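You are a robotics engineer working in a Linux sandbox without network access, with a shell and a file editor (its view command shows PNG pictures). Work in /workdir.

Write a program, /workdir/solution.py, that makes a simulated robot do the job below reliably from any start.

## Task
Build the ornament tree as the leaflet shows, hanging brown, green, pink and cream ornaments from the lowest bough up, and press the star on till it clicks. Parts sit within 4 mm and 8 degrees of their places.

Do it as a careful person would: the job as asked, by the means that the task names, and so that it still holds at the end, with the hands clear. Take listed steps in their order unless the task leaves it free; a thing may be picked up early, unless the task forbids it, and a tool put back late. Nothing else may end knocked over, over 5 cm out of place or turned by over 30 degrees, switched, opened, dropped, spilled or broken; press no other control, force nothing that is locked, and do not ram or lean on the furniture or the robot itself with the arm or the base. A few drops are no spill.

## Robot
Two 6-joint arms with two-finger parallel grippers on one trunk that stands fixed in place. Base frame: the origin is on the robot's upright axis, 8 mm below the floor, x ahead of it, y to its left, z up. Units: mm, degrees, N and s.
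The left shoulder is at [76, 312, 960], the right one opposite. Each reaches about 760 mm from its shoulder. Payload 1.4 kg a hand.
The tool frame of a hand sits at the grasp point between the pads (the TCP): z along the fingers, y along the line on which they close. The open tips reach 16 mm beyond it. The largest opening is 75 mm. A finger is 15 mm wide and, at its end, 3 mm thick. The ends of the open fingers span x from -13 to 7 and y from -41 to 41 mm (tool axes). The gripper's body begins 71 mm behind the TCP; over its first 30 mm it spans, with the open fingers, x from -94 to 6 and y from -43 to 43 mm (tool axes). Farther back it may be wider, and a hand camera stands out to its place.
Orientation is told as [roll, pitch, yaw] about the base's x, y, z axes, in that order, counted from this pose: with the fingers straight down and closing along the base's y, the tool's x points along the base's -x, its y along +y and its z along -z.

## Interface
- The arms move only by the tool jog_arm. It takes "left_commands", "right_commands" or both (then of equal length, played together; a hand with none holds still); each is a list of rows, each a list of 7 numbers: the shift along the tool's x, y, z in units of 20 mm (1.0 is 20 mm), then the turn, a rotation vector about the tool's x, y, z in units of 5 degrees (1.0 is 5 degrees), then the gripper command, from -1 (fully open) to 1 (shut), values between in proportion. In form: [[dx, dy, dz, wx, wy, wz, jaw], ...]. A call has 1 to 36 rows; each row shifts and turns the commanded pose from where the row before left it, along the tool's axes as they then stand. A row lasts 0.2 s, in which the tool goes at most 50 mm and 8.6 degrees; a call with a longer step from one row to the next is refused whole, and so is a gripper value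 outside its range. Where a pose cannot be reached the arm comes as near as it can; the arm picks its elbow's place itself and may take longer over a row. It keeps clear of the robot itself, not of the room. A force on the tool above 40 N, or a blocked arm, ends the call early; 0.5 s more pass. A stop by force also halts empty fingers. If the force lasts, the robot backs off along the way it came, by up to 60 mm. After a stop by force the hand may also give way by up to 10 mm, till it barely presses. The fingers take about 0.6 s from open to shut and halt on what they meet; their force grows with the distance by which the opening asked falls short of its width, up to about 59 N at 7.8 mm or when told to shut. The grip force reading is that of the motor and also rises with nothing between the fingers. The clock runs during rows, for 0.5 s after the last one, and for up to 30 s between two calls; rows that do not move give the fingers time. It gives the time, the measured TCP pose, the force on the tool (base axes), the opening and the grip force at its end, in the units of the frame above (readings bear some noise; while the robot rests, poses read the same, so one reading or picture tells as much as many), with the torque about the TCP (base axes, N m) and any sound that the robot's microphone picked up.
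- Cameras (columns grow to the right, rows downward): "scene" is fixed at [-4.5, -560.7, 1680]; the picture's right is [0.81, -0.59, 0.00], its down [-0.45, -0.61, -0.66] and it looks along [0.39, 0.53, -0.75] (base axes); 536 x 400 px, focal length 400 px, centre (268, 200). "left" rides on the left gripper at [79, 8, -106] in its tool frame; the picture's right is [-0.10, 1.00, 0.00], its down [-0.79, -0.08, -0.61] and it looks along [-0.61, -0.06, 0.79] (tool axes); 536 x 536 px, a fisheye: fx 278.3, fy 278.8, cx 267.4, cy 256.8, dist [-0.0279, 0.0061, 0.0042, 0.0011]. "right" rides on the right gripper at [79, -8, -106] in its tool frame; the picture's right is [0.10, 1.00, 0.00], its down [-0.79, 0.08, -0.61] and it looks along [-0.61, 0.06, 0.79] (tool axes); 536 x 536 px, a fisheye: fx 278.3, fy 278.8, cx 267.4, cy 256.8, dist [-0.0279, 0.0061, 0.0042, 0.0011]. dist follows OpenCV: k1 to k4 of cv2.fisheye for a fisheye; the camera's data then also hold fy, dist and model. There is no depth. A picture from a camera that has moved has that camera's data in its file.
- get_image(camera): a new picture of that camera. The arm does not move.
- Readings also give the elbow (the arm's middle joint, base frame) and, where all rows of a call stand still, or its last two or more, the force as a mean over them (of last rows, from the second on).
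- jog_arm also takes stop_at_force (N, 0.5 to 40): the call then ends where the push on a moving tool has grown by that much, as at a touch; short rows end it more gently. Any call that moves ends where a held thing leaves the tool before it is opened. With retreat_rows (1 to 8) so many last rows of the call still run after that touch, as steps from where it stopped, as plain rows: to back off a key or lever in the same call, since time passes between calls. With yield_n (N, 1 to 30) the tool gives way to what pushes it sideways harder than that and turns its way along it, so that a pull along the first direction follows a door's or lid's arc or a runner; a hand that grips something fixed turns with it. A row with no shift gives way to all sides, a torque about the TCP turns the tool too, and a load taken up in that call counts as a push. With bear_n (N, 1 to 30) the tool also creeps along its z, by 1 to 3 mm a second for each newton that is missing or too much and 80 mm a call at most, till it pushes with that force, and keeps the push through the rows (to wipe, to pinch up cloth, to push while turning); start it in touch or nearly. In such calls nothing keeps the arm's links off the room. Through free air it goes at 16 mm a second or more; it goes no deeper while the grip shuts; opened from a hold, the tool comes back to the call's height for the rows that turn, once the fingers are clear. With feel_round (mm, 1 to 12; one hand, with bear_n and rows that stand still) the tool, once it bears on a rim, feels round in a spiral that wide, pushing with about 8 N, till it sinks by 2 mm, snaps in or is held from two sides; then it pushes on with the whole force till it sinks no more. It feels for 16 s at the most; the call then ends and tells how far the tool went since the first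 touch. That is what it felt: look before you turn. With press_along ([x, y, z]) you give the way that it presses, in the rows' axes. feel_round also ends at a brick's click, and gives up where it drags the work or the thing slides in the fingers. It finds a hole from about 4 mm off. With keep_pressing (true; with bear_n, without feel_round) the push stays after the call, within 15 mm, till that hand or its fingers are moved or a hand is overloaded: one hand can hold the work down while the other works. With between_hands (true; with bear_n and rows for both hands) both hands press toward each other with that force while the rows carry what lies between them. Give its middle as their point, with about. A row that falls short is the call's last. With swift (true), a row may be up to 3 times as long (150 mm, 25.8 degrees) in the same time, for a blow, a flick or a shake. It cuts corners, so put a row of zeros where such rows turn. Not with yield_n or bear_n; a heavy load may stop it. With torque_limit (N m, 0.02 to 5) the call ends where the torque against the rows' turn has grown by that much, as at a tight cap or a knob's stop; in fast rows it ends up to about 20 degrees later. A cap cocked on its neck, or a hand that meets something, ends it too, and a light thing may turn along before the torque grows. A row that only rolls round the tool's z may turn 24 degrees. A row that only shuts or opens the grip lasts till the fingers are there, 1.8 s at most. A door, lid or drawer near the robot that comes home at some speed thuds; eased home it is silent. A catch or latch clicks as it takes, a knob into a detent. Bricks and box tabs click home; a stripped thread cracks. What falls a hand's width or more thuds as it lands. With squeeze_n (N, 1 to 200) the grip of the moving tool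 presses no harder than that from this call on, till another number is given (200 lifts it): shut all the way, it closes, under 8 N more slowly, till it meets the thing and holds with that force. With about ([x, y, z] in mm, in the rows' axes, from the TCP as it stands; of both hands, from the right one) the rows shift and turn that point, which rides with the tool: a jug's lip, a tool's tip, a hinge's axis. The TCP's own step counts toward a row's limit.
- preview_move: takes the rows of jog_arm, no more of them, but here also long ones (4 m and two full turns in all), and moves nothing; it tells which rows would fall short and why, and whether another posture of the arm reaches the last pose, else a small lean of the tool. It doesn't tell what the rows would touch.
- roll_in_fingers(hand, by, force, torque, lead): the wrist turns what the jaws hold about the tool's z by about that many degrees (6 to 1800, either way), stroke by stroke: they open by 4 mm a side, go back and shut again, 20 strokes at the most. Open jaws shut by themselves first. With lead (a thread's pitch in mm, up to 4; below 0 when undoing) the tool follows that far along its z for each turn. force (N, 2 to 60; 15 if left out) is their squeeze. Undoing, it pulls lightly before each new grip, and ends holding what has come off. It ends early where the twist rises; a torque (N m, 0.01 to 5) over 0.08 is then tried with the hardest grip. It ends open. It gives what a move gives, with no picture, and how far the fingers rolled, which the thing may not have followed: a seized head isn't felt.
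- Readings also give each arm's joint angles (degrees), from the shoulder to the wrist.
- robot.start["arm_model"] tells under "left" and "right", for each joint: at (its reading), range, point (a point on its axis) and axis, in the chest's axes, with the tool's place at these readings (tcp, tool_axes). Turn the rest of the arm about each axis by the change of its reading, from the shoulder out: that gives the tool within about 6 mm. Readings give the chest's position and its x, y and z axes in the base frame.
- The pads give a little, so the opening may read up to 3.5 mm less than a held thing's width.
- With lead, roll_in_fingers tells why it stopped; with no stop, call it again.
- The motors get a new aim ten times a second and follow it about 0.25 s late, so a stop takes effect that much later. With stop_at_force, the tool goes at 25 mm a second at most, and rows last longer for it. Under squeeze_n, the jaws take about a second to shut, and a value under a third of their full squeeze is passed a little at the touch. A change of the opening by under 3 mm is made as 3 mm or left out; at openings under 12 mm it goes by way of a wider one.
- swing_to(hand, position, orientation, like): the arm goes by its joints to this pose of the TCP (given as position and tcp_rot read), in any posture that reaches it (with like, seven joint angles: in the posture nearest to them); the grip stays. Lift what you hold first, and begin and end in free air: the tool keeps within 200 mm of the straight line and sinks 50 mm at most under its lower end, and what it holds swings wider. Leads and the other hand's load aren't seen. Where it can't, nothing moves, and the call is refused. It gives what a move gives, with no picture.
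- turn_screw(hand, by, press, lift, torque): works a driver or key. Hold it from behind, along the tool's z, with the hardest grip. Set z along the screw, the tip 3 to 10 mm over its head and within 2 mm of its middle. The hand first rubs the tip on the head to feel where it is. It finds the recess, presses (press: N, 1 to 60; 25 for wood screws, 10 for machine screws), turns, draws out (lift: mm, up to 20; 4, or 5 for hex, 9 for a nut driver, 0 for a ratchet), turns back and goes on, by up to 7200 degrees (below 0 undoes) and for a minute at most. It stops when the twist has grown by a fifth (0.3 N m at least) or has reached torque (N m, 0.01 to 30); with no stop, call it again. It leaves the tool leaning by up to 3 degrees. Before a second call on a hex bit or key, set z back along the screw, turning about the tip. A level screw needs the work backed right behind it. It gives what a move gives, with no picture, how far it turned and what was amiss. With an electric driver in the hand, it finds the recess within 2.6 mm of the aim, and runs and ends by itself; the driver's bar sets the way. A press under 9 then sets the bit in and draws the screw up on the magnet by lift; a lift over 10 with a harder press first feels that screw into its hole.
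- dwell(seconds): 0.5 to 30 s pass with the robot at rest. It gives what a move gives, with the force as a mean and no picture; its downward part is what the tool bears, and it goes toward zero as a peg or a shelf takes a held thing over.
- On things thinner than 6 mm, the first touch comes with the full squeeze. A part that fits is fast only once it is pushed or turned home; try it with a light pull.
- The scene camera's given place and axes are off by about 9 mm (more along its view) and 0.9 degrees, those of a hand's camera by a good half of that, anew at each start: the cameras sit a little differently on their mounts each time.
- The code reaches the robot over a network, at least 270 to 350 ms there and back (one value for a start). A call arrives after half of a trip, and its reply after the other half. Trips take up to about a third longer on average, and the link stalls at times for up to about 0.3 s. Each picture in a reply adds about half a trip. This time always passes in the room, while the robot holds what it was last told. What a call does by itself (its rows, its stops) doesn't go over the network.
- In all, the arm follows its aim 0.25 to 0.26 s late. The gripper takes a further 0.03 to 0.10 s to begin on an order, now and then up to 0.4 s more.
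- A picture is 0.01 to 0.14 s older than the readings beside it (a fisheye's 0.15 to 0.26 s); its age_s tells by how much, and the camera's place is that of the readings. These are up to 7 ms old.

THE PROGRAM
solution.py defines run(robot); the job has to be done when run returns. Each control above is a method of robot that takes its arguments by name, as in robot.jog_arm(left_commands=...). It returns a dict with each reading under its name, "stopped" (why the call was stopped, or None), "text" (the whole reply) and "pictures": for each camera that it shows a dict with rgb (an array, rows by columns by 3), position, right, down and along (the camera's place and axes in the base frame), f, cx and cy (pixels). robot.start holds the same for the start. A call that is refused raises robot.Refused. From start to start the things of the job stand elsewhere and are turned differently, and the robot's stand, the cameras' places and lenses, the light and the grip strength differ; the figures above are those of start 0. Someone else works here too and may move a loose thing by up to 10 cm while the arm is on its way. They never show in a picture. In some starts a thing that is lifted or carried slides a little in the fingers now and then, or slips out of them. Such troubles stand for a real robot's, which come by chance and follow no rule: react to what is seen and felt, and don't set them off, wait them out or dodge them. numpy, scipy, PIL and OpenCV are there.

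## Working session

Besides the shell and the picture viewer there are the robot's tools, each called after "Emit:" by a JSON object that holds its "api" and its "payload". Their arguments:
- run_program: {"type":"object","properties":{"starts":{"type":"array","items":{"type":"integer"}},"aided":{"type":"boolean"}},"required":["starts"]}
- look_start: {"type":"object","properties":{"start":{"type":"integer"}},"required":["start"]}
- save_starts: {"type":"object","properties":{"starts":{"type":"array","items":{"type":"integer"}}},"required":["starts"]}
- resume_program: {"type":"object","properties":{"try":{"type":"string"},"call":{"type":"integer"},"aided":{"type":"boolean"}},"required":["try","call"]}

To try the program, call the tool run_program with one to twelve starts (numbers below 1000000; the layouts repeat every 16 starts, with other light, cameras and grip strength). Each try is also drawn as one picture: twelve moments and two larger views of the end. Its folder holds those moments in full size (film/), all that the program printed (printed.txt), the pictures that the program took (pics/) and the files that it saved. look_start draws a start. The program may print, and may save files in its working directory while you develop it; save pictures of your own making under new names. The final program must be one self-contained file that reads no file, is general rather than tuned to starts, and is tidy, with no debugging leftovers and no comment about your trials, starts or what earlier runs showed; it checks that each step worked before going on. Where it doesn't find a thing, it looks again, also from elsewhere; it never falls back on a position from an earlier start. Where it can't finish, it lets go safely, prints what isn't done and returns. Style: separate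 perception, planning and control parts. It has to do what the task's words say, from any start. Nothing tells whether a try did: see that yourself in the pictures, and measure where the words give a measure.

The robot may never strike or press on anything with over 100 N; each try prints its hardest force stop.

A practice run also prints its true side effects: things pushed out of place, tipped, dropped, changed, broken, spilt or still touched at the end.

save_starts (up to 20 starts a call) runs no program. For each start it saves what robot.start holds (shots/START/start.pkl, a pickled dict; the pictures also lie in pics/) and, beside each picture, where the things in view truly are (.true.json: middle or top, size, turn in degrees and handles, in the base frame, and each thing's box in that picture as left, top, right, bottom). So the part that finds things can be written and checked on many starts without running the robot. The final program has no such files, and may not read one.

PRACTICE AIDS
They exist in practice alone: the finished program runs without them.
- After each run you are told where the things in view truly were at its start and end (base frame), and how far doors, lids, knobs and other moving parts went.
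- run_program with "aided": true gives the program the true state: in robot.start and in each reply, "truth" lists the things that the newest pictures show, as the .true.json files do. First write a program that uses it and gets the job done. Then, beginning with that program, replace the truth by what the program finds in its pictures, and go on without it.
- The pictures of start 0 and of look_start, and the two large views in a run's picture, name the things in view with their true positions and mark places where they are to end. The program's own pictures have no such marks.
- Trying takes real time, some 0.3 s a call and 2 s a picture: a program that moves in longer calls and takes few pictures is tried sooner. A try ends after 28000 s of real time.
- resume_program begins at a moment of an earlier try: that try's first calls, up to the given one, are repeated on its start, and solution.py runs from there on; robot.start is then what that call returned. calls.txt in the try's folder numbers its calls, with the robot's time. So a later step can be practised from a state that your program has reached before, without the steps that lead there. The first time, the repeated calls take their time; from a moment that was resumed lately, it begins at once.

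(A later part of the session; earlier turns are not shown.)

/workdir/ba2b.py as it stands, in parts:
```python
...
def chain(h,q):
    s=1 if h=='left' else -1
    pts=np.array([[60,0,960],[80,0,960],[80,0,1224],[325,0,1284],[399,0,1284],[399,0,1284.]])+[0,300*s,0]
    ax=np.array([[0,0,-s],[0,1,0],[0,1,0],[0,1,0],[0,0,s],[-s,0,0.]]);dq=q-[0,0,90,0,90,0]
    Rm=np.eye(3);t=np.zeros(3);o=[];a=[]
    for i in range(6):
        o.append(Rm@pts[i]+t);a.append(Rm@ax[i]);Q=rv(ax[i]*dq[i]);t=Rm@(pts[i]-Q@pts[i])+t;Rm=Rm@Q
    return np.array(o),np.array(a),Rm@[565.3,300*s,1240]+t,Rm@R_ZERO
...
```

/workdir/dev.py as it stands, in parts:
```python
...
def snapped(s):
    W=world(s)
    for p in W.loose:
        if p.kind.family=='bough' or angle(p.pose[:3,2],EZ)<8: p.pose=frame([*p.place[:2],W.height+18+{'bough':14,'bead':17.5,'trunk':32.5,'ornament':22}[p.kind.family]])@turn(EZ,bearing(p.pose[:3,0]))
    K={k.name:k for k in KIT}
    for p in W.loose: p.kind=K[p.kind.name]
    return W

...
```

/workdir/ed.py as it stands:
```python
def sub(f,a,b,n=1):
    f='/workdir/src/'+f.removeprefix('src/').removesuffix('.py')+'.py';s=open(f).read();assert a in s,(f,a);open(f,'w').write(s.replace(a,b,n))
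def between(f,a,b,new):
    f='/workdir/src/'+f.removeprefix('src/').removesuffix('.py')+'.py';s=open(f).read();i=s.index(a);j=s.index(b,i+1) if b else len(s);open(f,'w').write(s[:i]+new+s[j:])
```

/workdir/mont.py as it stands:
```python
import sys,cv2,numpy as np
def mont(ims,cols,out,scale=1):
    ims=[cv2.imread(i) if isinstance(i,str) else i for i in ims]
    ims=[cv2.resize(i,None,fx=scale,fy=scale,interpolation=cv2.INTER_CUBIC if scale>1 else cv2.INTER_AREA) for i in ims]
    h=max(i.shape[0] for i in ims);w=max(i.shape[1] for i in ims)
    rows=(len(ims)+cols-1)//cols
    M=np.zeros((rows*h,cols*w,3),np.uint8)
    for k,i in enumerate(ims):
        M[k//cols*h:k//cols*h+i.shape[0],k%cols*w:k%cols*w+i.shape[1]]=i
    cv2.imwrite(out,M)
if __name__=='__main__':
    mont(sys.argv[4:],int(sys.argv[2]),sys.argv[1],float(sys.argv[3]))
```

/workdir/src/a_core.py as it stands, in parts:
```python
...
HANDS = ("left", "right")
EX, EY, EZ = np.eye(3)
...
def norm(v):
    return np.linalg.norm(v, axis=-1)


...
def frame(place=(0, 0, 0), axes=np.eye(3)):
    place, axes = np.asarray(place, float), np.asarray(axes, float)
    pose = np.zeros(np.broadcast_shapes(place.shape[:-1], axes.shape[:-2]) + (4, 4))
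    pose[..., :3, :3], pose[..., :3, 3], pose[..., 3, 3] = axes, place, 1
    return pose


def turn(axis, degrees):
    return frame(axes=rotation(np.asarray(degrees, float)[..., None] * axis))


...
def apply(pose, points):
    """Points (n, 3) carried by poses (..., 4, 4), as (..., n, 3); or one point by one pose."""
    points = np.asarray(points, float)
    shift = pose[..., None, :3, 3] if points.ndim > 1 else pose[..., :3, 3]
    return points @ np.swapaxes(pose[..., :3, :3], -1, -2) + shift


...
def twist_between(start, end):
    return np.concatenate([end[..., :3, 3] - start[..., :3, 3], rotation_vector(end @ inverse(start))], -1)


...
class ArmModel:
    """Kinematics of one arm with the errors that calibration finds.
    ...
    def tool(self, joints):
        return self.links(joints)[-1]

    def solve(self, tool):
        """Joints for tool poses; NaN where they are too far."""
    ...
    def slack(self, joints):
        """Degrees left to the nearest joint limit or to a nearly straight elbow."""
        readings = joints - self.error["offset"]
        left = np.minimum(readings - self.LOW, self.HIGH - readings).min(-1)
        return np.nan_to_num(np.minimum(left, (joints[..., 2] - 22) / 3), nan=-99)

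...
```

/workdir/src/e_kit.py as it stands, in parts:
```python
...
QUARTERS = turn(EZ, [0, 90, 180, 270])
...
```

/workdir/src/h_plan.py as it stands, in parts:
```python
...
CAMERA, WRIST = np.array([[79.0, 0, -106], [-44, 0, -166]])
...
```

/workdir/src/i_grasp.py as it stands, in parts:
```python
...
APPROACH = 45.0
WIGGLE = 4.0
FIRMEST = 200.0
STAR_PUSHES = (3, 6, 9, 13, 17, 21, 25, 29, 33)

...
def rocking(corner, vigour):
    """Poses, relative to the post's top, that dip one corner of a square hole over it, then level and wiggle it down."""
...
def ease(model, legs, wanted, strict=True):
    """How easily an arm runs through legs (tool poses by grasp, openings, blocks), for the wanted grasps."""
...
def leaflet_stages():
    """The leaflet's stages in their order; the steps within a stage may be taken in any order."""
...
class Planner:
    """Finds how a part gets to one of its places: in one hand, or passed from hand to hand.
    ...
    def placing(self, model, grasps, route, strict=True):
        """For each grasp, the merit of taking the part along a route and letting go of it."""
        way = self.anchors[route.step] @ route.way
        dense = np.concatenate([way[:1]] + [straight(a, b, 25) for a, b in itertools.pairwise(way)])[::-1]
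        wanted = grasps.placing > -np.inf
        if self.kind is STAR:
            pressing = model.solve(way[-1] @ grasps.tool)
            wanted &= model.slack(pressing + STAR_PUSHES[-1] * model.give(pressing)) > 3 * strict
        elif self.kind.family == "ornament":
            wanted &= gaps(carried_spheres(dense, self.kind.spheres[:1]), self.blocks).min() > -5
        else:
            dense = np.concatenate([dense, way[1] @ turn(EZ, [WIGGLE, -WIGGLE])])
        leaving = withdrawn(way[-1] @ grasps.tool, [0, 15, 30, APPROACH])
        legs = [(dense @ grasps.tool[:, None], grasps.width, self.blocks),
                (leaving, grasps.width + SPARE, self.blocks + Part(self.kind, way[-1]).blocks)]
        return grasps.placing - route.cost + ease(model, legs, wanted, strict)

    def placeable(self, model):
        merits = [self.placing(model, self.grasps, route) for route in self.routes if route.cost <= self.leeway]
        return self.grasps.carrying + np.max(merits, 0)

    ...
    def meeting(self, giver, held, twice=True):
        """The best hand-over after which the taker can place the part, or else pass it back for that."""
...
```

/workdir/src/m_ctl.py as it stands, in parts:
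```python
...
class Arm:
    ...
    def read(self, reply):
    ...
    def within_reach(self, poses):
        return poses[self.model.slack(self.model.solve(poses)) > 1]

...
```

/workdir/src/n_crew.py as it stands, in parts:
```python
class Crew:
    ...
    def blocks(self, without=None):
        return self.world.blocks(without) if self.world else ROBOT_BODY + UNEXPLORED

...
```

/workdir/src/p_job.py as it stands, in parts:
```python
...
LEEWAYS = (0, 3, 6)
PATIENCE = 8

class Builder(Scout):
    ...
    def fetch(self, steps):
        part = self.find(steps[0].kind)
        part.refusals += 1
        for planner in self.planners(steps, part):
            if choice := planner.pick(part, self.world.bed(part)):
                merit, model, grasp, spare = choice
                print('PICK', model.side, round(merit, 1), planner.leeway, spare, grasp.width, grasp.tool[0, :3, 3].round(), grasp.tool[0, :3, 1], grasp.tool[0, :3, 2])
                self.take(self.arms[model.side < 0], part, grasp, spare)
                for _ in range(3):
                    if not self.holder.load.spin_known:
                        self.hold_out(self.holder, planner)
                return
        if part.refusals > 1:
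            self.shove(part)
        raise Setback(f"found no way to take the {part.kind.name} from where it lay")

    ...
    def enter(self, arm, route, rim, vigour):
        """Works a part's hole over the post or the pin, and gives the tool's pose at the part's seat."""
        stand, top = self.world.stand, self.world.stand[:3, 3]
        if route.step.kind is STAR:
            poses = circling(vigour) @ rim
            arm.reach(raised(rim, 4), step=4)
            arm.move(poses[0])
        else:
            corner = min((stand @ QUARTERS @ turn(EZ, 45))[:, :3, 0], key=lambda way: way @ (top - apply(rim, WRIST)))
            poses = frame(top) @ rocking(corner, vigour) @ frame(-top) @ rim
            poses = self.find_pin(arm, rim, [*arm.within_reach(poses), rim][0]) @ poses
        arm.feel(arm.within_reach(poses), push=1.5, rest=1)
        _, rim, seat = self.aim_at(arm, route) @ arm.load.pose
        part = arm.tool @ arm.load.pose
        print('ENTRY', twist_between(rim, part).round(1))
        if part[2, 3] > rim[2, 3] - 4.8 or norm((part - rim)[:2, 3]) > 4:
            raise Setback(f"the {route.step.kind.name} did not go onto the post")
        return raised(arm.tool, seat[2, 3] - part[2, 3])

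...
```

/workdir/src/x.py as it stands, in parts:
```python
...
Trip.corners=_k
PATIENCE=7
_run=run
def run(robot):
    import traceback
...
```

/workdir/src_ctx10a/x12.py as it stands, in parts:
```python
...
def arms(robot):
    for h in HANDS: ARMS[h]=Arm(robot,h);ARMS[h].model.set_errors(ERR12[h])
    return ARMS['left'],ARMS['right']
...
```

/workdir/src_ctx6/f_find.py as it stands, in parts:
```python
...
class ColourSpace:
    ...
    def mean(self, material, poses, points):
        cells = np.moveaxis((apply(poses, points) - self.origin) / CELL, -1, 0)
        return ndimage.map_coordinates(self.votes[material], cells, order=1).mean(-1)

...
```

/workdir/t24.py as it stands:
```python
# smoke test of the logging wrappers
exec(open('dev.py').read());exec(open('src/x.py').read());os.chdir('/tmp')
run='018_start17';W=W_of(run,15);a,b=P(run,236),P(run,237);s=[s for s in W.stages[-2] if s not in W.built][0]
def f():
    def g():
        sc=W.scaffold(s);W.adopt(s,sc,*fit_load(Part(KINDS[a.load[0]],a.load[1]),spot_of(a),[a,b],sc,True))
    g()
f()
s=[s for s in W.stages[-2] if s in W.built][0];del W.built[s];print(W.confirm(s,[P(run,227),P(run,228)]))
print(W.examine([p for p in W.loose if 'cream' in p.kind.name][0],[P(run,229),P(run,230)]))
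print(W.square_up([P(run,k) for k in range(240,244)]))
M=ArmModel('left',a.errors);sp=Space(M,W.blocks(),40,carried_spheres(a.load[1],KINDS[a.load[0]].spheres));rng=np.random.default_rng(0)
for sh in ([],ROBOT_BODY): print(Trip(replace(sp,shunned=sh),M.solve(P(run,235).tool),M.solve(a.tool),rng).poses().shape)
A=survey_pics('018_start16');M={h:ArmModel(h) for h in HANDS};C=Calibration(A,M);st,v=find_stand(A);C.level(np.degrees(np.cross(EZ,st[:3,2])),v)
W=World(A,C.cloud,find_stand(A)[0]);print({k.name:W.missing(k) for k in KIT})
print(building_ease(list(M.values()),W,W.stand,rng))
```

```bash
cd /workdir && cp -r src src_ctx11a && cat > t45.py <<'E'
exec(open('dev.py').read())
rng=np.random.default_rng(0)
for s in map(int,sys.argv[1:]):
    W=snapped(s);Ms=[ArmModel(h) for h in HANDS];blocks=W.blocks();out=[]
    for q in QUARTERS[:2]:
        st=W.stand@q;row=[];t=time.process_time()
        for step in itertools.chain(*leaflet_stages()):
            if step.kind.family in('bough','trunk','bead'):
                for lw in (0,3,6):
                    pl=Planner(Ms,{step:st},blocks,W.table,rng,lw);m=[pl.placeable(M).max() for M in Ms]
                    if max(m)>-np.inf: break
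                row.append('%.1f/%.1f'%tuple(m))
        print(s,' '.join(row).replace('-inf','X').replace('-',''),round(time.process_time()-t),flush=True)
E
(timeout 500 python3 t45.py 0 1 2 3 4 5 6 7 > /tmp/a0.txt 2>&1 & timeout 500 python3 t45.py 8 9 10 11 12 13 14 15 > /tmp/a1.txt 2>&1; wait); cat /tmp/a0.txt /tmp/a1.txt
```

```text
0 0.8/1.0 X/3.2 0.6/0.7 X/2.2 0.6/0.7 X/2.1 0.6/0.7 2.5/2.0 25
0 0.8/1.0 X/2.3 0.6/0.7 X/2.5 0.6/0.7 X/2.0 0.6/0.7 2.4/2.0 19
1 0.9/0.9 2.3/3.2 0.7/0.7 2.1/2.1 0.7/0.7 2.2/2.1 0.7/0.6 2.0/2.1 18
1 0.9/0.9 2.1/2.1 0.7/0.7 2.2/2.1 0.7/0.7 2.1/2.1 0.7/0.6 2.1/2.1 18
2 0.8/X 5.8/2.4 0.6/0.8 X/2.1 0.6/0.8 3.0/2.0 0.6/0.8 2.6/2.1 17
2 0.8/X X/2.2 0.6/0.8 4.5/2.1 0.6/0.8 X/2.1 0.6/0.8 2.7/2.0 17
3 0.8/0.8 2.5/X 0.6/0.6 3.0/2.3 0.6/0.6 2.3/2.1 0.6/0.6 2.1/2.1 20
3 0.8/0.8 X/2.4 0.6/0.6 2.3/2.3 0.6/0.6 2.2/2.2 0.6/0.6 2.3/2.0 19
4 0.8/X X/2.2 0.6/0.9 X/2.4 0.6/0.8 X/2.1 0.6/0.8 X/2.2 16
4 0.8/X X/2.4 0.6/0.9 X/2.1 0.6/0.8 X/2.2 0.6/0.8 3.1/2.1 15
5 0.8/0.9 8.9/3.6 0.6/0.7 X/2.6 0.6/0.7 X/2.1 0.6/0.7 2.4/2.0 19
5 0.8/0.9 X/5.2 0.6/0.7 X/2.1 0.6/0.7 X/2.0 0.6/0.7 2.7/2.0 20
6 0.8/0.9 X/7.2 0.7/0.7 X/2.1 0.6/0.7 X/2.0 0.6/0.6 X/2.1 19
6 0.8/0.9 X/4.9 0.7/0.7 X/3.5 0.6/0.7 X/2.1 0.6/0.6 X/2.0 20
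7 0.8/1.1 2.6/2.6 0.6/0.7 2.5/2.0 0.6/0.7 2.5/2.1 0.6/0.7 2.1/2.0 19
7 0.8/1.1 4.1/2.1 0.6/0.7 2.5/2.1 0.6/0.7 2.3/2.1 0.6/0.7 2.4/2.0 18
8 0.8/0.9 X/2.3 0.7/0.7 X/2.5 0.6/0.7 X/2.0 0.6/0.7 X/2.0 25
8 0.8/0.9 X/3.0 0.7/0.7 X/2.1 0.6/0.7 X/2.1 0.6/0.7 X/2.0 18
9 0.8/0.8 2.8/2.5 0.6/0.6 2.5/2.4 0.6/0.6 2.3/2.4 0.6/0.6 2.3/2.1 19
9 0.8/0.8 2.5/X 0.6/0.6 2.6/2.5 0.6/0.6 2.3/2.2 0.6/0.6 2.1/2.3 19
10 0.7/1.1 X/2.2 0.6/0.7 4.6/2.2 0.6/0.7 2.5/2.1 0.6/0.7 2.3/2.1 19
10 0.7/1.1 X/5.3 0.6/0.7 4.6/2.2 0.6/0.7 2.7/2.2 0.6/0.7 2.2/2.0 19
11 0.8/0.8 6.3/5.1 0.6/0.6 3.0/2.2 0.6/0.6 2.5/2.2 0.6/0.6 2.5/2.0 20
11 0.8/0.8 4.5/X 0.6/0.6 X/2.7 0.6/0.6 2.6/2.1 0.6/0.6 2.2/2.2 19
12 0.8/1.2 2.5/2.1 0.6/0.7 2.4/2.1 0.6/0.7 2.2/2.1 0.6/0.7 2.3/2.0 18
12 0.8/1.2 2.5/2.4 0.6/0.7 2.5/2.1 0.6/0.7 2.4/2.1 0.6/0.7 2.1/2.1 17
13 0.8/0.8 X/5.1 0.6/0.7 X/2.3 0.6/0.7 X/2.3 0.6/0.6 2.5/2.0 20
13 0.8/0.8 9.3/5.1 0.6/0.7 X/2.3 0.6/0.7 4.3/2.1 0.6/0.6 2.4/2.2 19
14 0.8/0.9 X/5.5 0.6/0.7 X/2.1 0.6/0.7 X/2.0 0.6/0.7 X/2.0 20
14 0.8/0.9 X/4.9 0.6/0.7 X/2.8 0.6/0.7 X/2.1 0.6/0.7 3.4/2.0 21
15 0.8/1.1 4.9/3.0 0.6/0.7 3.3/2.1 0.6/0.7 2.4/2.0 0.6/0.7 2.2/2.0 19
15 0.8/1.1 X/2.2 0.6/0.7 3.1/2.2 0.6/0.7 2.5/2.1 0.6/0.7 2.3/2.0 19
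```

```bash
cd /workdir && cat > /tmp/e.py <<'E'
from ed import *
sub('i_grasp',"""            dense = np.concatenate([dense, way[1] @ turn(EZ, [WIGGLE, -WIGGLE])])
        leaving""","""            dense = np.concatenate([dense, way[1] @ turn(EZ, [WIGGLE, -WIGGLE])])
            rocked = way[1] @ turn(CORNERS, 6) @ grasps.tool[wanted, None]
            cost[wanted] += np.mean(model.slack(model.solve(rocked)) < 3, -1) * 4
        leaving""")
sub('i_grasp',"        wanted = grasps.placing > -np.inf\n","        wanted, cost = grasps.placing > -np.inf, route.cost - grasps.placing\n")
sub('i_grasp',"return grasps.placing - route.cost + ease(model, legs, wanted, strict)","return ease(model, legs, wanted, strict) - cost")
sub('i_grasp',"WIGGLE = 4.0\n","WIGGLE = 4.0\nCORNERS = (QUARTERS @ turn(EZ, 45))[:, :3, 0]\n")
sub('p_job',"""            corner = min((stand @ QUARTERS @ turn(EZ, 45))[:, :3, 0], key=lambda way: way @ (top - apply(rim, WRIST)))
            poses = frame(top) @ rocking(corner, vigour) @ frame(-top) @ rim
""","""            # The soft wrist suits the corner that is nearest to it.
            corners = sorted(CORNERS @ stand[:3, :3].T, key=lambda corner: corner @ (top - apply(rim, WRIST)))
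            poses = max((frame(top) @ rocking(corner, vigour) @ frame(-top) @ rim for corner in corners),
                        key=lambda poses: len(arm.within_reach(poses)))
""")
sub('p_job',"PATIENCE = 8","PATIENCE = 12")
sub('x',"PATIENCE=7\n","")
E
PYTHONPATH=. python3 /tmp/e.py; grep -n "QUARTERS =" src/*.py; grep -n "CORNERS" src/*_*.py
(timeout 500 python3 t45.py 0 1 2 3 4 5 6 7 > /tmp/b0.txt 2>&1 & timeout 500 python3 t45.py 8 9 10 11 12 13 14 15 > /tmp/b1.txt 2>&1; wait); cat /tmp/b0.txt /tmp/b1.txt | awk '{print $1,$3,$5,$7,$9,$10}'
```

```text
src/e_kit.py:134:QUARTERS = turn(EZ, [0, 90, 180, 270])
src/i_grasp.py:12:CORNERS = (QUARTERS @ turn(EZ, 45))[:, :3, 0]
src/i_grasp.py:238:            rocked = way[1] @ turn(CORNERS, 6) @ grasps.tool[wanted, None]
src/p_job.py:164:            corners = sorted(CORNERS @ stand[:3, :3].T, key=lambda corner: corner @ (top - apply(rim, WRIST)))
0 X/3.2 X/2.2 X/2.1 4.5/2.0 27
0 X/2.3 X/2.5 X/2.0 4.4/2.0 20
1 2.3/3.2 2.1/2.1 2.2/2.1 2.0/2.1 20
1 2.1/2.1 2.2/2.1 2.1/2.1 2.1/2.1 20
2 6.8/2.4 X/2.1 4.0/2.0 3.6/2.1 18
2 X/2.2 5.5/2.1 X/2.1 3.7/2.0 18
3 2.5/X 3.0/2.3 2.3/2.1 2.1/2.1 21
3 X/2.4 2.3/2.3 2.2/2.2 2.3/2.0 20
4 X/2.2 X/2.4 X/2.1 X/2.2 17
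4 X/2.4 X/2.1 X/2.2 4.1/2.1 17
5 9.9/3.6 X/2.6 X/2.1 4.1/2.0 21
5 X/5.2 X/2.1 X/2.0 3.7/2.0 21
6 X/7.2 X/2.1 X/2.0 X/2.1 19
6 X/4.9 X/3.5 X/2.1 X/2.0 20
7 2.6/2.6 2.5/2.0 2.5/2.1 2.1/2.0 19
7 4.1/2.1 2.5/2.1 2.3/2.1 2.4/2.0 20
8 X/2.3 X/2.5 X/2.0 X/2.0 27
8 X/3.0 X/2.1 X/2.1 X/2.0 19
9 2.8/2.5 2.5/2.4 2.3/2.4 2.4/2.1 21
9 2.5/X 2.6/2.5 2.3/2.2 2.1/2.3 20
10 X/2.2 5.6/2.2 4.1/2.1 3.4/2.1 20
10 X/5.3 5.4/2.2 3.8/2.2 3.7/2.0 20
11 7.3/5.1 3.7/2.2 3.5/2.2 2.5/2.0 22
11 4.5/X X/2.7 2.8/2.1 3.2/2.2 20
12 2.5/2.1 2.4/2.1 2.2/2.1 2.3/2.0 19
12 2.5/2.4 2.5/2.1 2.4/2.1 2.1/2.1 19
13 X/5.1 X/2.3 X/2.3 3.5/2.0 22
13 10.3/5.1 X/2.3 5.3/2.1 3.4/2.2 22
14 X/5.5 X/2.1 X/2.0 X/2.0 21
14 X/4.9 X/2.8 X/2.1 5.4/2.0 21
15 4.9/3.0 4.3/2.1 3.0/2.0 3.0/2.0 20
15 X/2.2 3.7/2.2 3.5/2.1 2.6/2.0 19
```

```bash
cd /workdir && cat src/g_world.py src/o_scout.py; grep -n "print(" src/[a-z]_*.py
```

```text
FAINT, SEEN, CLEAR = 0.3, 0.42, 0.6


@dataclass(eq=False)
class Part:
    kind: Kind
    pose: np.ndarray
    refusals: int = 0
    spin_known: bool = True

    @property
    def place(self):
        return self.pose[:3, 3]

    @property
    def blocks(self):
        return [block.carried(self.pose) for block in self.kind.blocks]


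def without_holes(shape):
    return Shape(shape.solids, shape.wires)


def squeezed(load, opening):
    """A held part's shape; paper gives way between the fingers."""
    shape = load.kind.shape
    if load.kind.family != "ornament":
        return shape
    (body, cap), closing = shape.solids, load.pose[1, :3]
    corners = body.corners - (1 - opening / ORNAMENT) * np.outer(body.corners @ closing, closing)
    return replace(shape, solids=[Solid(body.material, corners), cap])


def slips(load, pictures):
    """Poses (tool frame) that a part may have slipped into: it turns most easily about the line on which the fingers close."""
    kind, tool, random = load.kind, pictures[0].tool, np.random.default_rng(0)
    if kind.turned:
        return turn(EY, [15, -15, 32, -32, 55, -55, 80, -80]) @ load.pose
    poses = nudged(frame(), random.normal(0, (3, 0, 3, 10, 40, 10), (3000, 6))) @ load.pose
    if kind.family == "ornament":
        poses = poses @ turn(EZ, random.uniform(-90, 90, len(poses)))
    match = (RingMatch if kind.family == "ornament" else ColourMatch)(kind, pictures)
    return inverse(tool) @ match.breed(tool @ poses, [0.3, 0.3, 0.3, 1, 1, 1], 4)


def fit_load(load, spot, pictures, others=(), unsure=False):
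    """Fits a part that is gripped at a spot, with other guesses, to the holding hand's picture and the other hand's.

    Gives the pictures as placed in the holder's reckoning, and the guesses at the part and the hand.
    """
    kind, tool, hand, shape = load.kind, pictures[0].tool, hand_screen(pictures[0]), squeezed(load, pictures[0].opening)

    def centred(pose, spread):
        return Guess(shape, tool @ frame(-apply(pose, spot) * EY) @ pose, spread, tool[:3, :3], shade=0.2)

    def best_of(poses):
        rivals = [centred(pose, (4, 0.7, 4, 12, 12, 12)) for pose in poses]
        best_fit(rivals, pictures, 9, (EXACT, STEADY), [hand, *others])
        slides = norm([apply(inverse(tool) @ rival.pose, spot) for rival in rivals] - apply(load.pose, spot))
        scores = [rival.evidence for rival in rivals] - (slides / 4) ** 2 + 3 * (np.arange(len(rivals)) == 0)
        return inverse(tool) @ rivals[scores.argmax()].pose

    pose = load.pose
    if unsure:
        pictures = fit([hand], pictures, 8, (EXACT, OTHER_ARM), [Guess(shape, tool @ pose), *others])
        pose = best_of([pose, *slips(load, pictures)])
        pose = best_of(pose @ kind.lookalikes[::2 if kind.family == "bough" else 1])
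    held = centred(pose, (2, 1, 2, 3, 6, 3))
    views = fit([held, *others, hand], pictures, 8 if unsure else 6, (EXACT, OTHER_ARM))
    if held.support < (FAINT + SEEN) / 2:
        raise Setback(f"the {kind.name} is not to be seen in the fingers")
    pose = inverse(tool) @ held.pose
    if kind.turned and held.seen.get("hole", 0) < SEEN:
        pose[:3, :3] = axes_along(pose[:3, 2], load.pose[:3, 0])
    else:
        load.spin_known |= unsure
    load.pose = pose
    return views, [held, hand]


class World:
    """What is known of the table: furniture, stand, loose parts, and by step the parts built in (stand frame)."""

    def __init__(self, pictures, cloud, stand):
        self.stand, self.height, self.built, self.mirages = stand, stand[2, 3] - POST - DISC, {}, []
        self.table = find_table(pictures, self.height)
        depth, width, top = self.table.half
        room = [box((-900, width + 30, -300), (900, width + 300, 1200)),
                box((depth + 30, -900, -300), (depth + 300, 900, 1200)),
                box((-depth, -width - 600, 0), (depth, -width, top + 30)),
                box((-depth, -width - 600, 0), (depth, -width - 100, top + 160))]
        self.leaflet = find_leaflet(cloud, self.table, self.height)
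        self.fixtures = [self.table, self.leaflet, *(block.carried(self.table.pose) for block in room)]
        self.take_stock(pictures)

    def take_stock(self, pictures):
        """Finds the boards and all loose parts afresh."""
        self.boards, self.loose = find_boards(pictures, self.table, self.height), []
        self.boards += [drum(24, 0, BOARD / 2 + SEAT).carried(self.boards[1].pose @ frame([x, y, 0]))
                        for x, y in itertools.product(SEAT_ROWS, SEAT_COLUMNS)]
        self.boards += [Block(self.boards[0].pose @ frame(place), (16, 4, RAIL / 2)) for place in RAILS]
        for kind in KIT:
            for merit, part in self.suspects(kind, pictures, self.missing(kind) + 1) if self.missing(kind) else ():
                if merit > SEEN and self.missing(kind) and self.vacant(part.place):
                    self.loose.append(part)

    def missing(self, kind):
        return KIT[kind] - sum(part.kind is kind for part in self.loose + self.tree)

    def vacant(self, place):
        return all(norm(place - part.place) > 24 for part in self.loose + self.tree)

    def floors(self, kind):
        return self.height + np.array([0, BOARD] + [BOARD + RAIL] * (kind.family == "bough"))

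    def suspects(self, kind, pictures, count):
        """(merit, part) for what might be parts of a kind that are not known yet, the likeliest first."""
        taken = [replace(block, radius=block.radius + 3) for part in self.loose + self.tree for block in part.blocks]
        taken += [drum(92 if kind is TRUNK else 14, -POST - DISC, 0).carried(self.stand), replace(self.leaflet, radius=25)]
        found = find_parts(kind, pictures, self.table, self.floors(kind), taken, 6 if kind.family == "bough" else count)
        parts = [(merit, Part(kind, guess.pose)) for merit, guess in found]
        return [(merit, part) for merit, part in parts if merit > (CLEAR if self.disproved(part) > 1 else 0.2)]

    def disproved(self, part):
        """How often a close look has found no such part in this place."""
        return sum(mirage.kind is part.kind and norm(mirage.place - part.place) < 20 for mirage in self.mirages)

    def examine(self, part, pictures):
        """Takes a loose part's pose from close pictures, or forgets it; tells whether it is still there."""
        kind = part.kind
        _, found = settle(kind, pictures, part.place, self.floors(kind))
        starts = [part.pose] + ([found.pose] if found else [])
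        best = best_fit([Guess(kind.shape, start @ twin, (5, 5, 4, 8, 8, 15)) for start in starts for twin in kind.lookalikes],
                        pictures, 5)
        if best.merit > SEEN:
            stands = abs(best.pose[2, 2]) > 0.995
            part.pose = upright(best.pose) if stands else best.pose
            part.spin_known = not kind.turned or stands and best.seen.get("hole", 0) > SEEN
        else:
            self.loose.remove(part)
            self.mirages.append(part)
        return best.merit > SEEN

    def square_up(self, pictures):
        """Takes the place and turn of the square post from close pictures; tells whether it is still there."""
        shape = self.tree_guess().shape
        yaws = range(-80, 91, 10) if shape.wires else (0, 22, 45, -22)
        best = best_fit([Guess(shape, self.stand @ turn(EZ, yaw), (8, 8, 4, 0.5, 0.5, 20)) for yaw in yaws], pictures, 10, ROAMING)
        there = best.merit > (SEEN if shape.wires else CLEAR)
        if there:
            twins = best.pose @ QUARTERS[::1 + bool(shape.wires)]
            self.stand = upright(twins[np.argmax(twins[:, :3, 0] @ self.stand[:3, 0])])
        return there

    def tree_guess(self, without=None):
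        solids, wires = list(STAND.solids), []
        for part in self.built.values():
            if part is not without:
                hangs = part.kind.family == "ornament"
                solids += [Solid("" if hangs else s.material, apply(part.pose, s.corners)) for s in part.kind.shape.solids]
                wires += [apply(part.pose, wire) for wire in part.kind.shape.wires if not hangs]
        return Guess(replace(STAND, solids=solids, wires=wires), self.stand, (5, 5, 3, 0.4, 0.4, 1.5 if wires else 0.2))

    def scaffold(self, step):
        """Guesses at the tree and, apart from it, at the bough that a step's ornament goes on."""
        limb = self.built.get(step.limb)
        boughs = [Guess(without_holes(limb.kind.shape), self.stand @ limb.pose, (4, 4, 3, 2, 2, 2))] if limb else []
        return [self.tree_guess(limb), *boughs]

    def anchor(self, step):
        """The frame in which a step's way counts: that of the stand, but for the play of an ornament's bough."""
        return self.stand @ self.built[step.limb].pose @ inverse(step.limb.way[-1]) if step.limb else self.stand

    def adopt(self, step, scaffold, pictures, screens):
        """Takes over the poses of a fitted scaffold, after trying the post a width aside and the bough tipped either way."""
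        rivals = [replace(scaffold[0], pose=scaffold[0].pose @ frame(6.5 * aside)) for aside in (0 * EX, EX, -EX, EY, -EY)]
        tree = scaffold[0] = best_fit(rivals, pictures, 4, screens=[*scaffold[1:], *screens])
        limb = self.built.get(step.limb)
        if limb:
            pose = tree.pose @ upright(limb.pose)
            rivals = [Guess(scaffold[1].shape, pose @ turn(EY, tilt), (0.7, 0.7, 1, 0.7, 2, 2), pose[:3, :3], shade=0.1)
                      for tilt in (0, TIPPING, -TIPPING)]
            scaffold[1] = best_fit(rivals, pictures, 6, screens=[tree, *screens])
        if scaffold[-1].merit < SEEN:
            raise Setback(f"the place of the {step.kind.name} is not to be seen")
        self.stand = upright(tree.pose)
        if limb:
            self.stand = frame(scaffold[1].pose[:3, 3] - apply(self.stand, limb.place)) @ self.stand
            limb.pose = inverse(self.stand) @ scaffold[1].pose

    def confirm(self, step, pictures):
        """Counts a step's part as built in if the pictures show it in its place."""
        kind, scaffold = step.kind, self.scaffold(step)
        screens = [Guess(kind.shape, self.anchor(step) @ step.way[-1])]
        pictures = fit(scaffold, pictures, 10, screens=screens)
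        self.adopt(step, scaffold, pictures, screens)
        place = upright(inverse(self.stand) @ self.anchor(step) @ step.way[-1])
        yaws = {"bough": (0, 5, -5, 12, -12), "ornament": (0, 25, -25)}.get(kind.family, [0])
        rivals = [Guess(without_holes(kind.shape), self.stand @ place @ turn(EZ, yaw), (4, 4, 4, 4, 4, 10), shade=0.1)
                  for yaw in yaws]
        guess = best_fit(rivals, pictures, 7, screens=scaffold)
        pose = inverse(self.stand) @ guess.pose
        print('CONFIRM', twist_between(place, pose).round(1))
        if guess.merit > SEEN and norm((pose - place)[:3, 3] / [12, 12, 12 if kind.family == "ornament" else 6]) < 1:
            self.built[step] = Part(kind, place)
            if kind.family == "bough":
                swivel = bearing(pose[:3, 0]) - bearing(place[:3, 0])
                play = np.clip(wrap(swivel), -PLAY, PLAY)
                self.stand, self.built[step].pose = self.stand @ turn(EZ, swivel - play), place @ turn(EZ, play)
        return step in self.built

    def bed(self, part):
        """What a loose part lies on, reckoned from the part itself."""
        level = part.kind.lowest(part.pose)
        on_rails = part.kind.family == "bough" and level > self.height + BOARD + 4 and part.pose[2, 2] > 0.95
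        floor = drum(130 if on_rails else 60, -20, 0).carried(frame([*part.place[:2], level - on_rails * (RAIL + 2)]))
        return [floor] + [box((-31, -17, -14), (31, 17, -6)).carried(part.pose)] * bool(on_rails)

    @property
    def tree(self):
        return [Part(part.kind, self.stand @ part.pose) for part in self.built.values()]

    def blocks(self, without=None):
        parts = [block for part in self.loose + self.tree if part is not without for block in part.blocks]
        return ROBOT_BODY + self.fixtures + self.boards + [block.carried(self.stand) for block in STAND_BLOCKS] + parts


# =============================================================================
# The job: looking
# =============================================================================

def telling_points(part):
    """The points of a part that tell most about how it is turned."""
    if part.kind.family == "ornament":
        return apply(part.pose, part.kind.shape.wires[0][:-1:8])
    if part.kind.family == "star":
        return apply(part.pose, np.array([[0, 0, -STAR_TUBE], [0, 0, -30], [15, 0, 0], [-15, 0, 0]]))
    return apply(part.pose, part.kind.shape.holes[int(part.pose[2, 2] < 0)])


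class Scout(Crew):
    """Takes the pictures that keep the knowledge of the table up to date."""

    def __init__(self, robot):
        super().__init__(robot)
        # The directions from which the held part has been seen, and how the two arms' reckonings differ there.
        self.views, self.discord = [], frame()

    def overview(self, jitter):
        """Pictures of the whole table, from postures that differ from the usual ones by up to the jitter."""
        pictures = []
        for arm in self.arms:
            self.go(arm, PARKED)
        for arm in self.arms:
            if not arm.load:
                arm.open_to(75)
                postures = SURVEY + self.random.uniform(-jitter, jitter, SURVEY.shape) * [1, 0.3, 0.3, 0.3, 1, 1]
                for joints in postures[arm.space(self.blocks()).clearance(postures) > 0]:
                    self.travel(arm, joints)
                    pictures.append(arm.picture())
                self.travel(arm, PARKED)
        return pictures

    def survey(self, jitter):
        """Calibrates the arms and finds all that is on the table."""
        self.unfold()
        pictures = self.overview(jitter)
        models = {hand: ArmModel(hand) for hand in HANDS}
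        calibration = Calibration(pictures, models)
        stand, views = find_stand(pictures)
        calibration.level(np.degrees(np.cross(EZ, stand[:3, 2])), views)
        self.world = World(pictures, calibration.cloud, find_stand(pictures)[0])
        for arm in self.arms:
            arm.model = models[arm.hand]
        for kind in KIT:
            self.follow_up(kind, pictures)

    def follow_up(self, kind, pictures):
        """Looks closely at whatever might be a missing part of a kind."""
        world = self.world
        for _, part in world.suspects(kind, pictures, 6)[:3] if world.missing(kind) > 0 else ():
            if world.missing(kind) and world.vacant(part.place):
                world.loose.append(part)
                self.examine(part)

    def two_views(self, part, points, slope, distance):
        """Pictures of a part from two directions; a bough is seen from its sides, where its hooks tell up from down."""
        def broadside(toward):
            return -4 * abs(toward @ part.pose[:3, 0]) * (part.kind.family == "bough")

        def aside(toward, direction, degrees):
            return -abs(angle(toward, direction) - degrees) / 15

        arm = self.nearest(part.place)
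        first = self.look(arm, points, lambda toward: broadside(toward) + aside(toward, EZ, slope), part, distance)
        second = self.look(arm, points, lambda toward: broadside(toward) + aside(toward, EZ, slope) / 3
                           + 1.25 * aside(toward, first.eye - part.place, 45), part, distance)
        return [first, second]

    def examine(self, part):
        return self.world.examine(part, self.two_views(part, np.vstack([telling_points(part), [part.place] * 2]), 20, 160))

    def find(self, kind):
        """A loose part of a kind, freshly examined; the table is searched anew if any such part has gone astray."""
        world = self.world
        for jitter in (0, 4, 12):
            if jitter or world.missing(kind) > 0:
                pictures = self.overview(jitter)
                world.take_stock(pictures)
                self.follow_up(kind, pictures)
            parts = [part for part in world.loose if part.kind is kind]
            if parts:
                part = min(parts, key=lambda part: (part.refusals, norm(part.place - world.stand[:3, 3])))
                if self.examine(part):
                    return part
        raise Setback(f"found no {kind.name}")

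    def circle_post(self, distance):
        """Pictures of the post from four directions that differ in how they meet its faces."""
        points, bearings, pictures = apply(self.world.stand, np.array([[0, 0, 0], [0, 0, -50]])), [], []

        def novelty(toward):
            apart = np.min([abs(wrap(bearing(toward) - seen, 90)) for seen in bearings], 0, initial=22)
            return apart / 8 - abs(toward[:, 2] - 0.35)

        for _ in range(4):
            pictures.append(self.look(self.nearest(points[0]), points, novelty, distance=distance))
            bearings.append(bearing(pictures[-1].eye - points[0]))
        return pictures

    def study_post(self):
        """Measures the stand from near by; it is looked for anew if it is not where it was."""
        world = self.world
        distance = 220 if len(world.built) > 1 else 140
        if not world.square_up(self.circle_post(distance)):
            world.stand = upright(find_stand(self.overview(4), world.tree_guess().shape)[0])
            if not world.square_up(self.circle_post(distance)):
                raise Setback("the post is not to be seen")

    def watch(self, arm, points=(), keep_off=()):
        """Turns the other camera on a held part, across the holding hand's view and unlike the views of it so far."""
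        held = Part(arm.load.kind, arm.tool @ arm.load.pose)
        own, axis = unit(apply(arm.tool, CAMERA) - held.place), held.pose[:3, 2] * np.sign(held.pose[2, 2])
        steep = {"trunk": 0.7, "bead": 0.7, "bough": 0.55}.get(held.kind.family, 0.35)

        def rate(toward):
            repeats = sum(np.exp(-(angle(toward @ held.pose[:3, :3], seen) / 25) ** 2) for seen in self.views)
            return -2 * (toward @ own) ** 2 - 12 * steep * (toward @ axis - steep) ** 2 - 2 * repeats

        other, sight = self.other(arm), Cluster(np.linspace([*held.place, 15], [*apply(arm.tool, CAMERA), 0], 10))
        self.face(other, np.vstack([telling_points(held), *points]), rate, keep_off=[sight, *keep_off])
        self.views.append(apply(inverse(held.pose) @ other.tool, CAMERA))
        self.discord = frame()

    def regard(self, arm, others=(), unsure=False):
        """Finds out with both cameras how a part lies in the fingers, and fits other guesses along with it."""
        own, other = arm.picture(), self.other(arm).picture()
        reckoned = other.pose
        other.move_to(self.discord @ reckoned)
        pictures, screens = fit_load(arm.load, arm.grasp.spot[0], [own, other], others, unsure)
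        self.discord = pictures[1].pose @ inverse(reckoned)
        return pictures, screens

    def confirm(self, step):
        """Tells whether a step's part is in its place."""
        world = self.world
        part = Part(step.kind, world.stand @ step.way[-1])
        world.loose.append(part)
        try:
            slope = {"bough": 40, "trunk": 80}.get(step.kind.family, 65)
            pictures = self.two_views(part, apply(part.pose, spread_out(step.kind.corners, 6)), slope, 190)
        finally:
            world.loose.remove(part)
        return world.confirm(step, pictures)

    def review(self):
        """Looks over the ornaments once more, and takes those that no longer hang off the list of built parts."""
        world, pictures = self.world, self.circle_post(260)
        for step in [step for step in world.built if step.kind.family == "ornament"]:
            del world.built[step]
            if not world.confirm(step, pictures):
                self.confirm(step)


src/g_world.py:203:        print('CONFIRM', twist_between(place, pose).round(1))
src/p_job.py:60:        print('SHOVE', merit, shift)
src/p_job.py:75:                print('PICK', model.side, round(merit, 1), planner.leeway, spare, grasp.width, grasp.tool[0, :3, 3].round(), grasp.tool[0, :3, 1], grasp.tool[0, :3, 2])
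src/p_job.py:136:            print('HOVER', miss.round(1))
src/p_job.py:151:            print('PECK')
src/p_job.py:171:        print('ENTRY', twist_between(rim, part).round(1))
src/p_job.py:188:        print('SEAT', twist_between(seat, arm.tool).round(1))
src/p_job.py:196:            print('PRESS', push, twist_between(seat, arm.tool).round(1))
src/p_job.py:228:                print(f"Trying again: {setback}.")
src/p_job.py:239:                print('ROUTE', arm.hand, route.cost)
src/p_job.py:243:                print('PASS', round(meeting.merit, 1), g.tool[0, :3, 3].round(), g.tool[0, :3, 1], g.tool[0, :3, 2])
src/p_job.py:293:            print('=====', stage[0].kind.name, self.arms[0].reply['time_s'], round(time.process_time()), time.strftime('%T'))
src/p_job.py:322:            print(f"Trying again: {setback}.")
src/p_job.py:331:        print(f"Giving up: {setback}.")
src/p_job.py:335:        print(f"The hands are not clear: {setback}.")
src/p_job.py:337:    print(f"Not done: {', '.join(undone)}." if undone else "The tree is complete.")
```

```bash
cd /workdir && python3 - <<'E'
import re
for f in ('p_job','g_world'):
    p=f'src/{f}.py';L=open(p).read().split('\n')
    L=[l for l in L if not l.strip().startswith("print('") and l.strip()!='g = meeting.grasp']
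    open(p,'w').write('\n'.join(L))
E
cat > /tmp/e.py <<'E'
from ed import *
sub('p_job',"                merit, model, grasp, spare = choice\n","                _, model, grasp, spare = choice\n")
sub('x',"_run=run\n",'''def wrap_(cls,name,before=None,after=None):
    f=getattr(cls,name)
    def g(*a,**k):
        if before: before(*a,**k)
        r=f(*a,**k)
        if after: after(r,*a,**k)
        return r
    setattr(cls,name,g)
def gs_(g): return g.width,g.tool[0,:3,3].round(),g.tool[0,:3,1],g.tool[0,:3,2]
wrap_(Planner,'pick',after=lambda r,s,*a: r and print('PICK',r[1].side,round(r[0],1),s.leeway,r[3],*gs_(r[2])))
wrap_(Builder,'hand_over',lambda s,g,p,m: print('PASS',round(m.merit,1),*gs_(m.grasp)))
wrap_(Builder,'place',lambda s,a,p,r: print('ROUTE',a.hand,round(r.cost,1)))
def _aa(r,s,arm,route,**k):
    if sys._getframe(2).f_code.co_name=='enter': print('ENTRY',twist_between(r[1]@arm.load.pose,arm.tool@arm.load.pose).round(1))
    else: print('HOVER',twist_between(arm.tool,r[0]).round(1))
wrap_(Builder,'aim_at',after=_aa)
wrap_(Builder,'find_pin',after=lambda r,*a: norm(r[:3,3])>0 and print('PECK',r[:3,3]))
wrap_(Builder,'thread',after=lambda r,s,arm,seat: print('SEAT',twist_between(seat,arm.tool).round(1)))
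wrap_(Builder,'press_on',after=lambda r,s,arm,seat: print('PRESS',twist_between(seat,arm.tool).round(1)))
wrap_(Builder,'advance',lambda s,st: print('=====',st[0].kind.name,s.arms[0].reply['time_s'],round(time.process_time()),time.strftime('%T')))
wrap_(World,'confirm',after=lambda r,*a: print('CONFIRM',r))
_sh=shoving
def shoving(*a):
    r=_sh(*a);print('SHOVE',r[0],r[2]);return r
_run=run
''')
E
PYTHONPATH=. python3 /tmp/e.py; timeout 300 python3 t24.py | cut -c1-150 | tail -22; ./mk.sh 7000 src/[a-z]_*.py src/x.py
```

```text
   limb 0.85 [ 0.1  0.5  1.   2.  -0.2  0. ]
   limb 0.8 [ 0.  0. -0.  0. -0.  0.]
   limb 0.89 [-0.4  0.1  0.6  2.1 -0.5  0.1]
shot 1 confirm 0.74 cream0.75 wood0.68 wire0.71 | 0.81 wood0.87 walnut0.67 fir0.80 wire0.86 | 0.90 fir0.93 wire0.84
   rivals [0.72 0.58 0.72] [-0.1 -1.4  0.3  0.4 -1.4 -1.4]
CONFIRM True
True
shot 2 examine 0.67 cream0.65 wood0.60 wire0.69
   rivals [0.64 0.64 0.41 0.64 0.64 0.64 0.41 0.65] [-0.7  0.   1.5  0.8 -0.2  5. ]
True
shot 3 square_up 0.77 wood0.82 walnut0.79 fir0.74 wire0.78
   rivals [0.27 0.27 0.28 0.29 0.31 0.32 0.78 0.78 0.78 0.78 0.78 0.33 0.3  0.3  0.29 0.28 0.29 0.29] [-0.4 -0.7 -0.3  0.1 -0.1 80.3]
True
   trip 3 0 top 1148.0 load
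(18, 4, 4)
   trip 3 0 top 1148.0 load
(23, 4, 4)
   rivals [0.83 0.79 0.83] [  0.1   1.3  12.1   0.6   0.6 113.6]
LINKS 135
   rivals [0.83 0.81 0.83] [  0.9  -1.1  16.    0.    0.  113.5]
{'star': 0, 'bead': 0, 'longest bough': 0, 'long bough': 0, 'short bough': 0, 'shortest bough': 0, 'trunk': 0, 'cream drop': 0, 'pink drop': 0, 'green
-16.173323782629815
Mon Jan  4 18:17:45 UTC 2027
```

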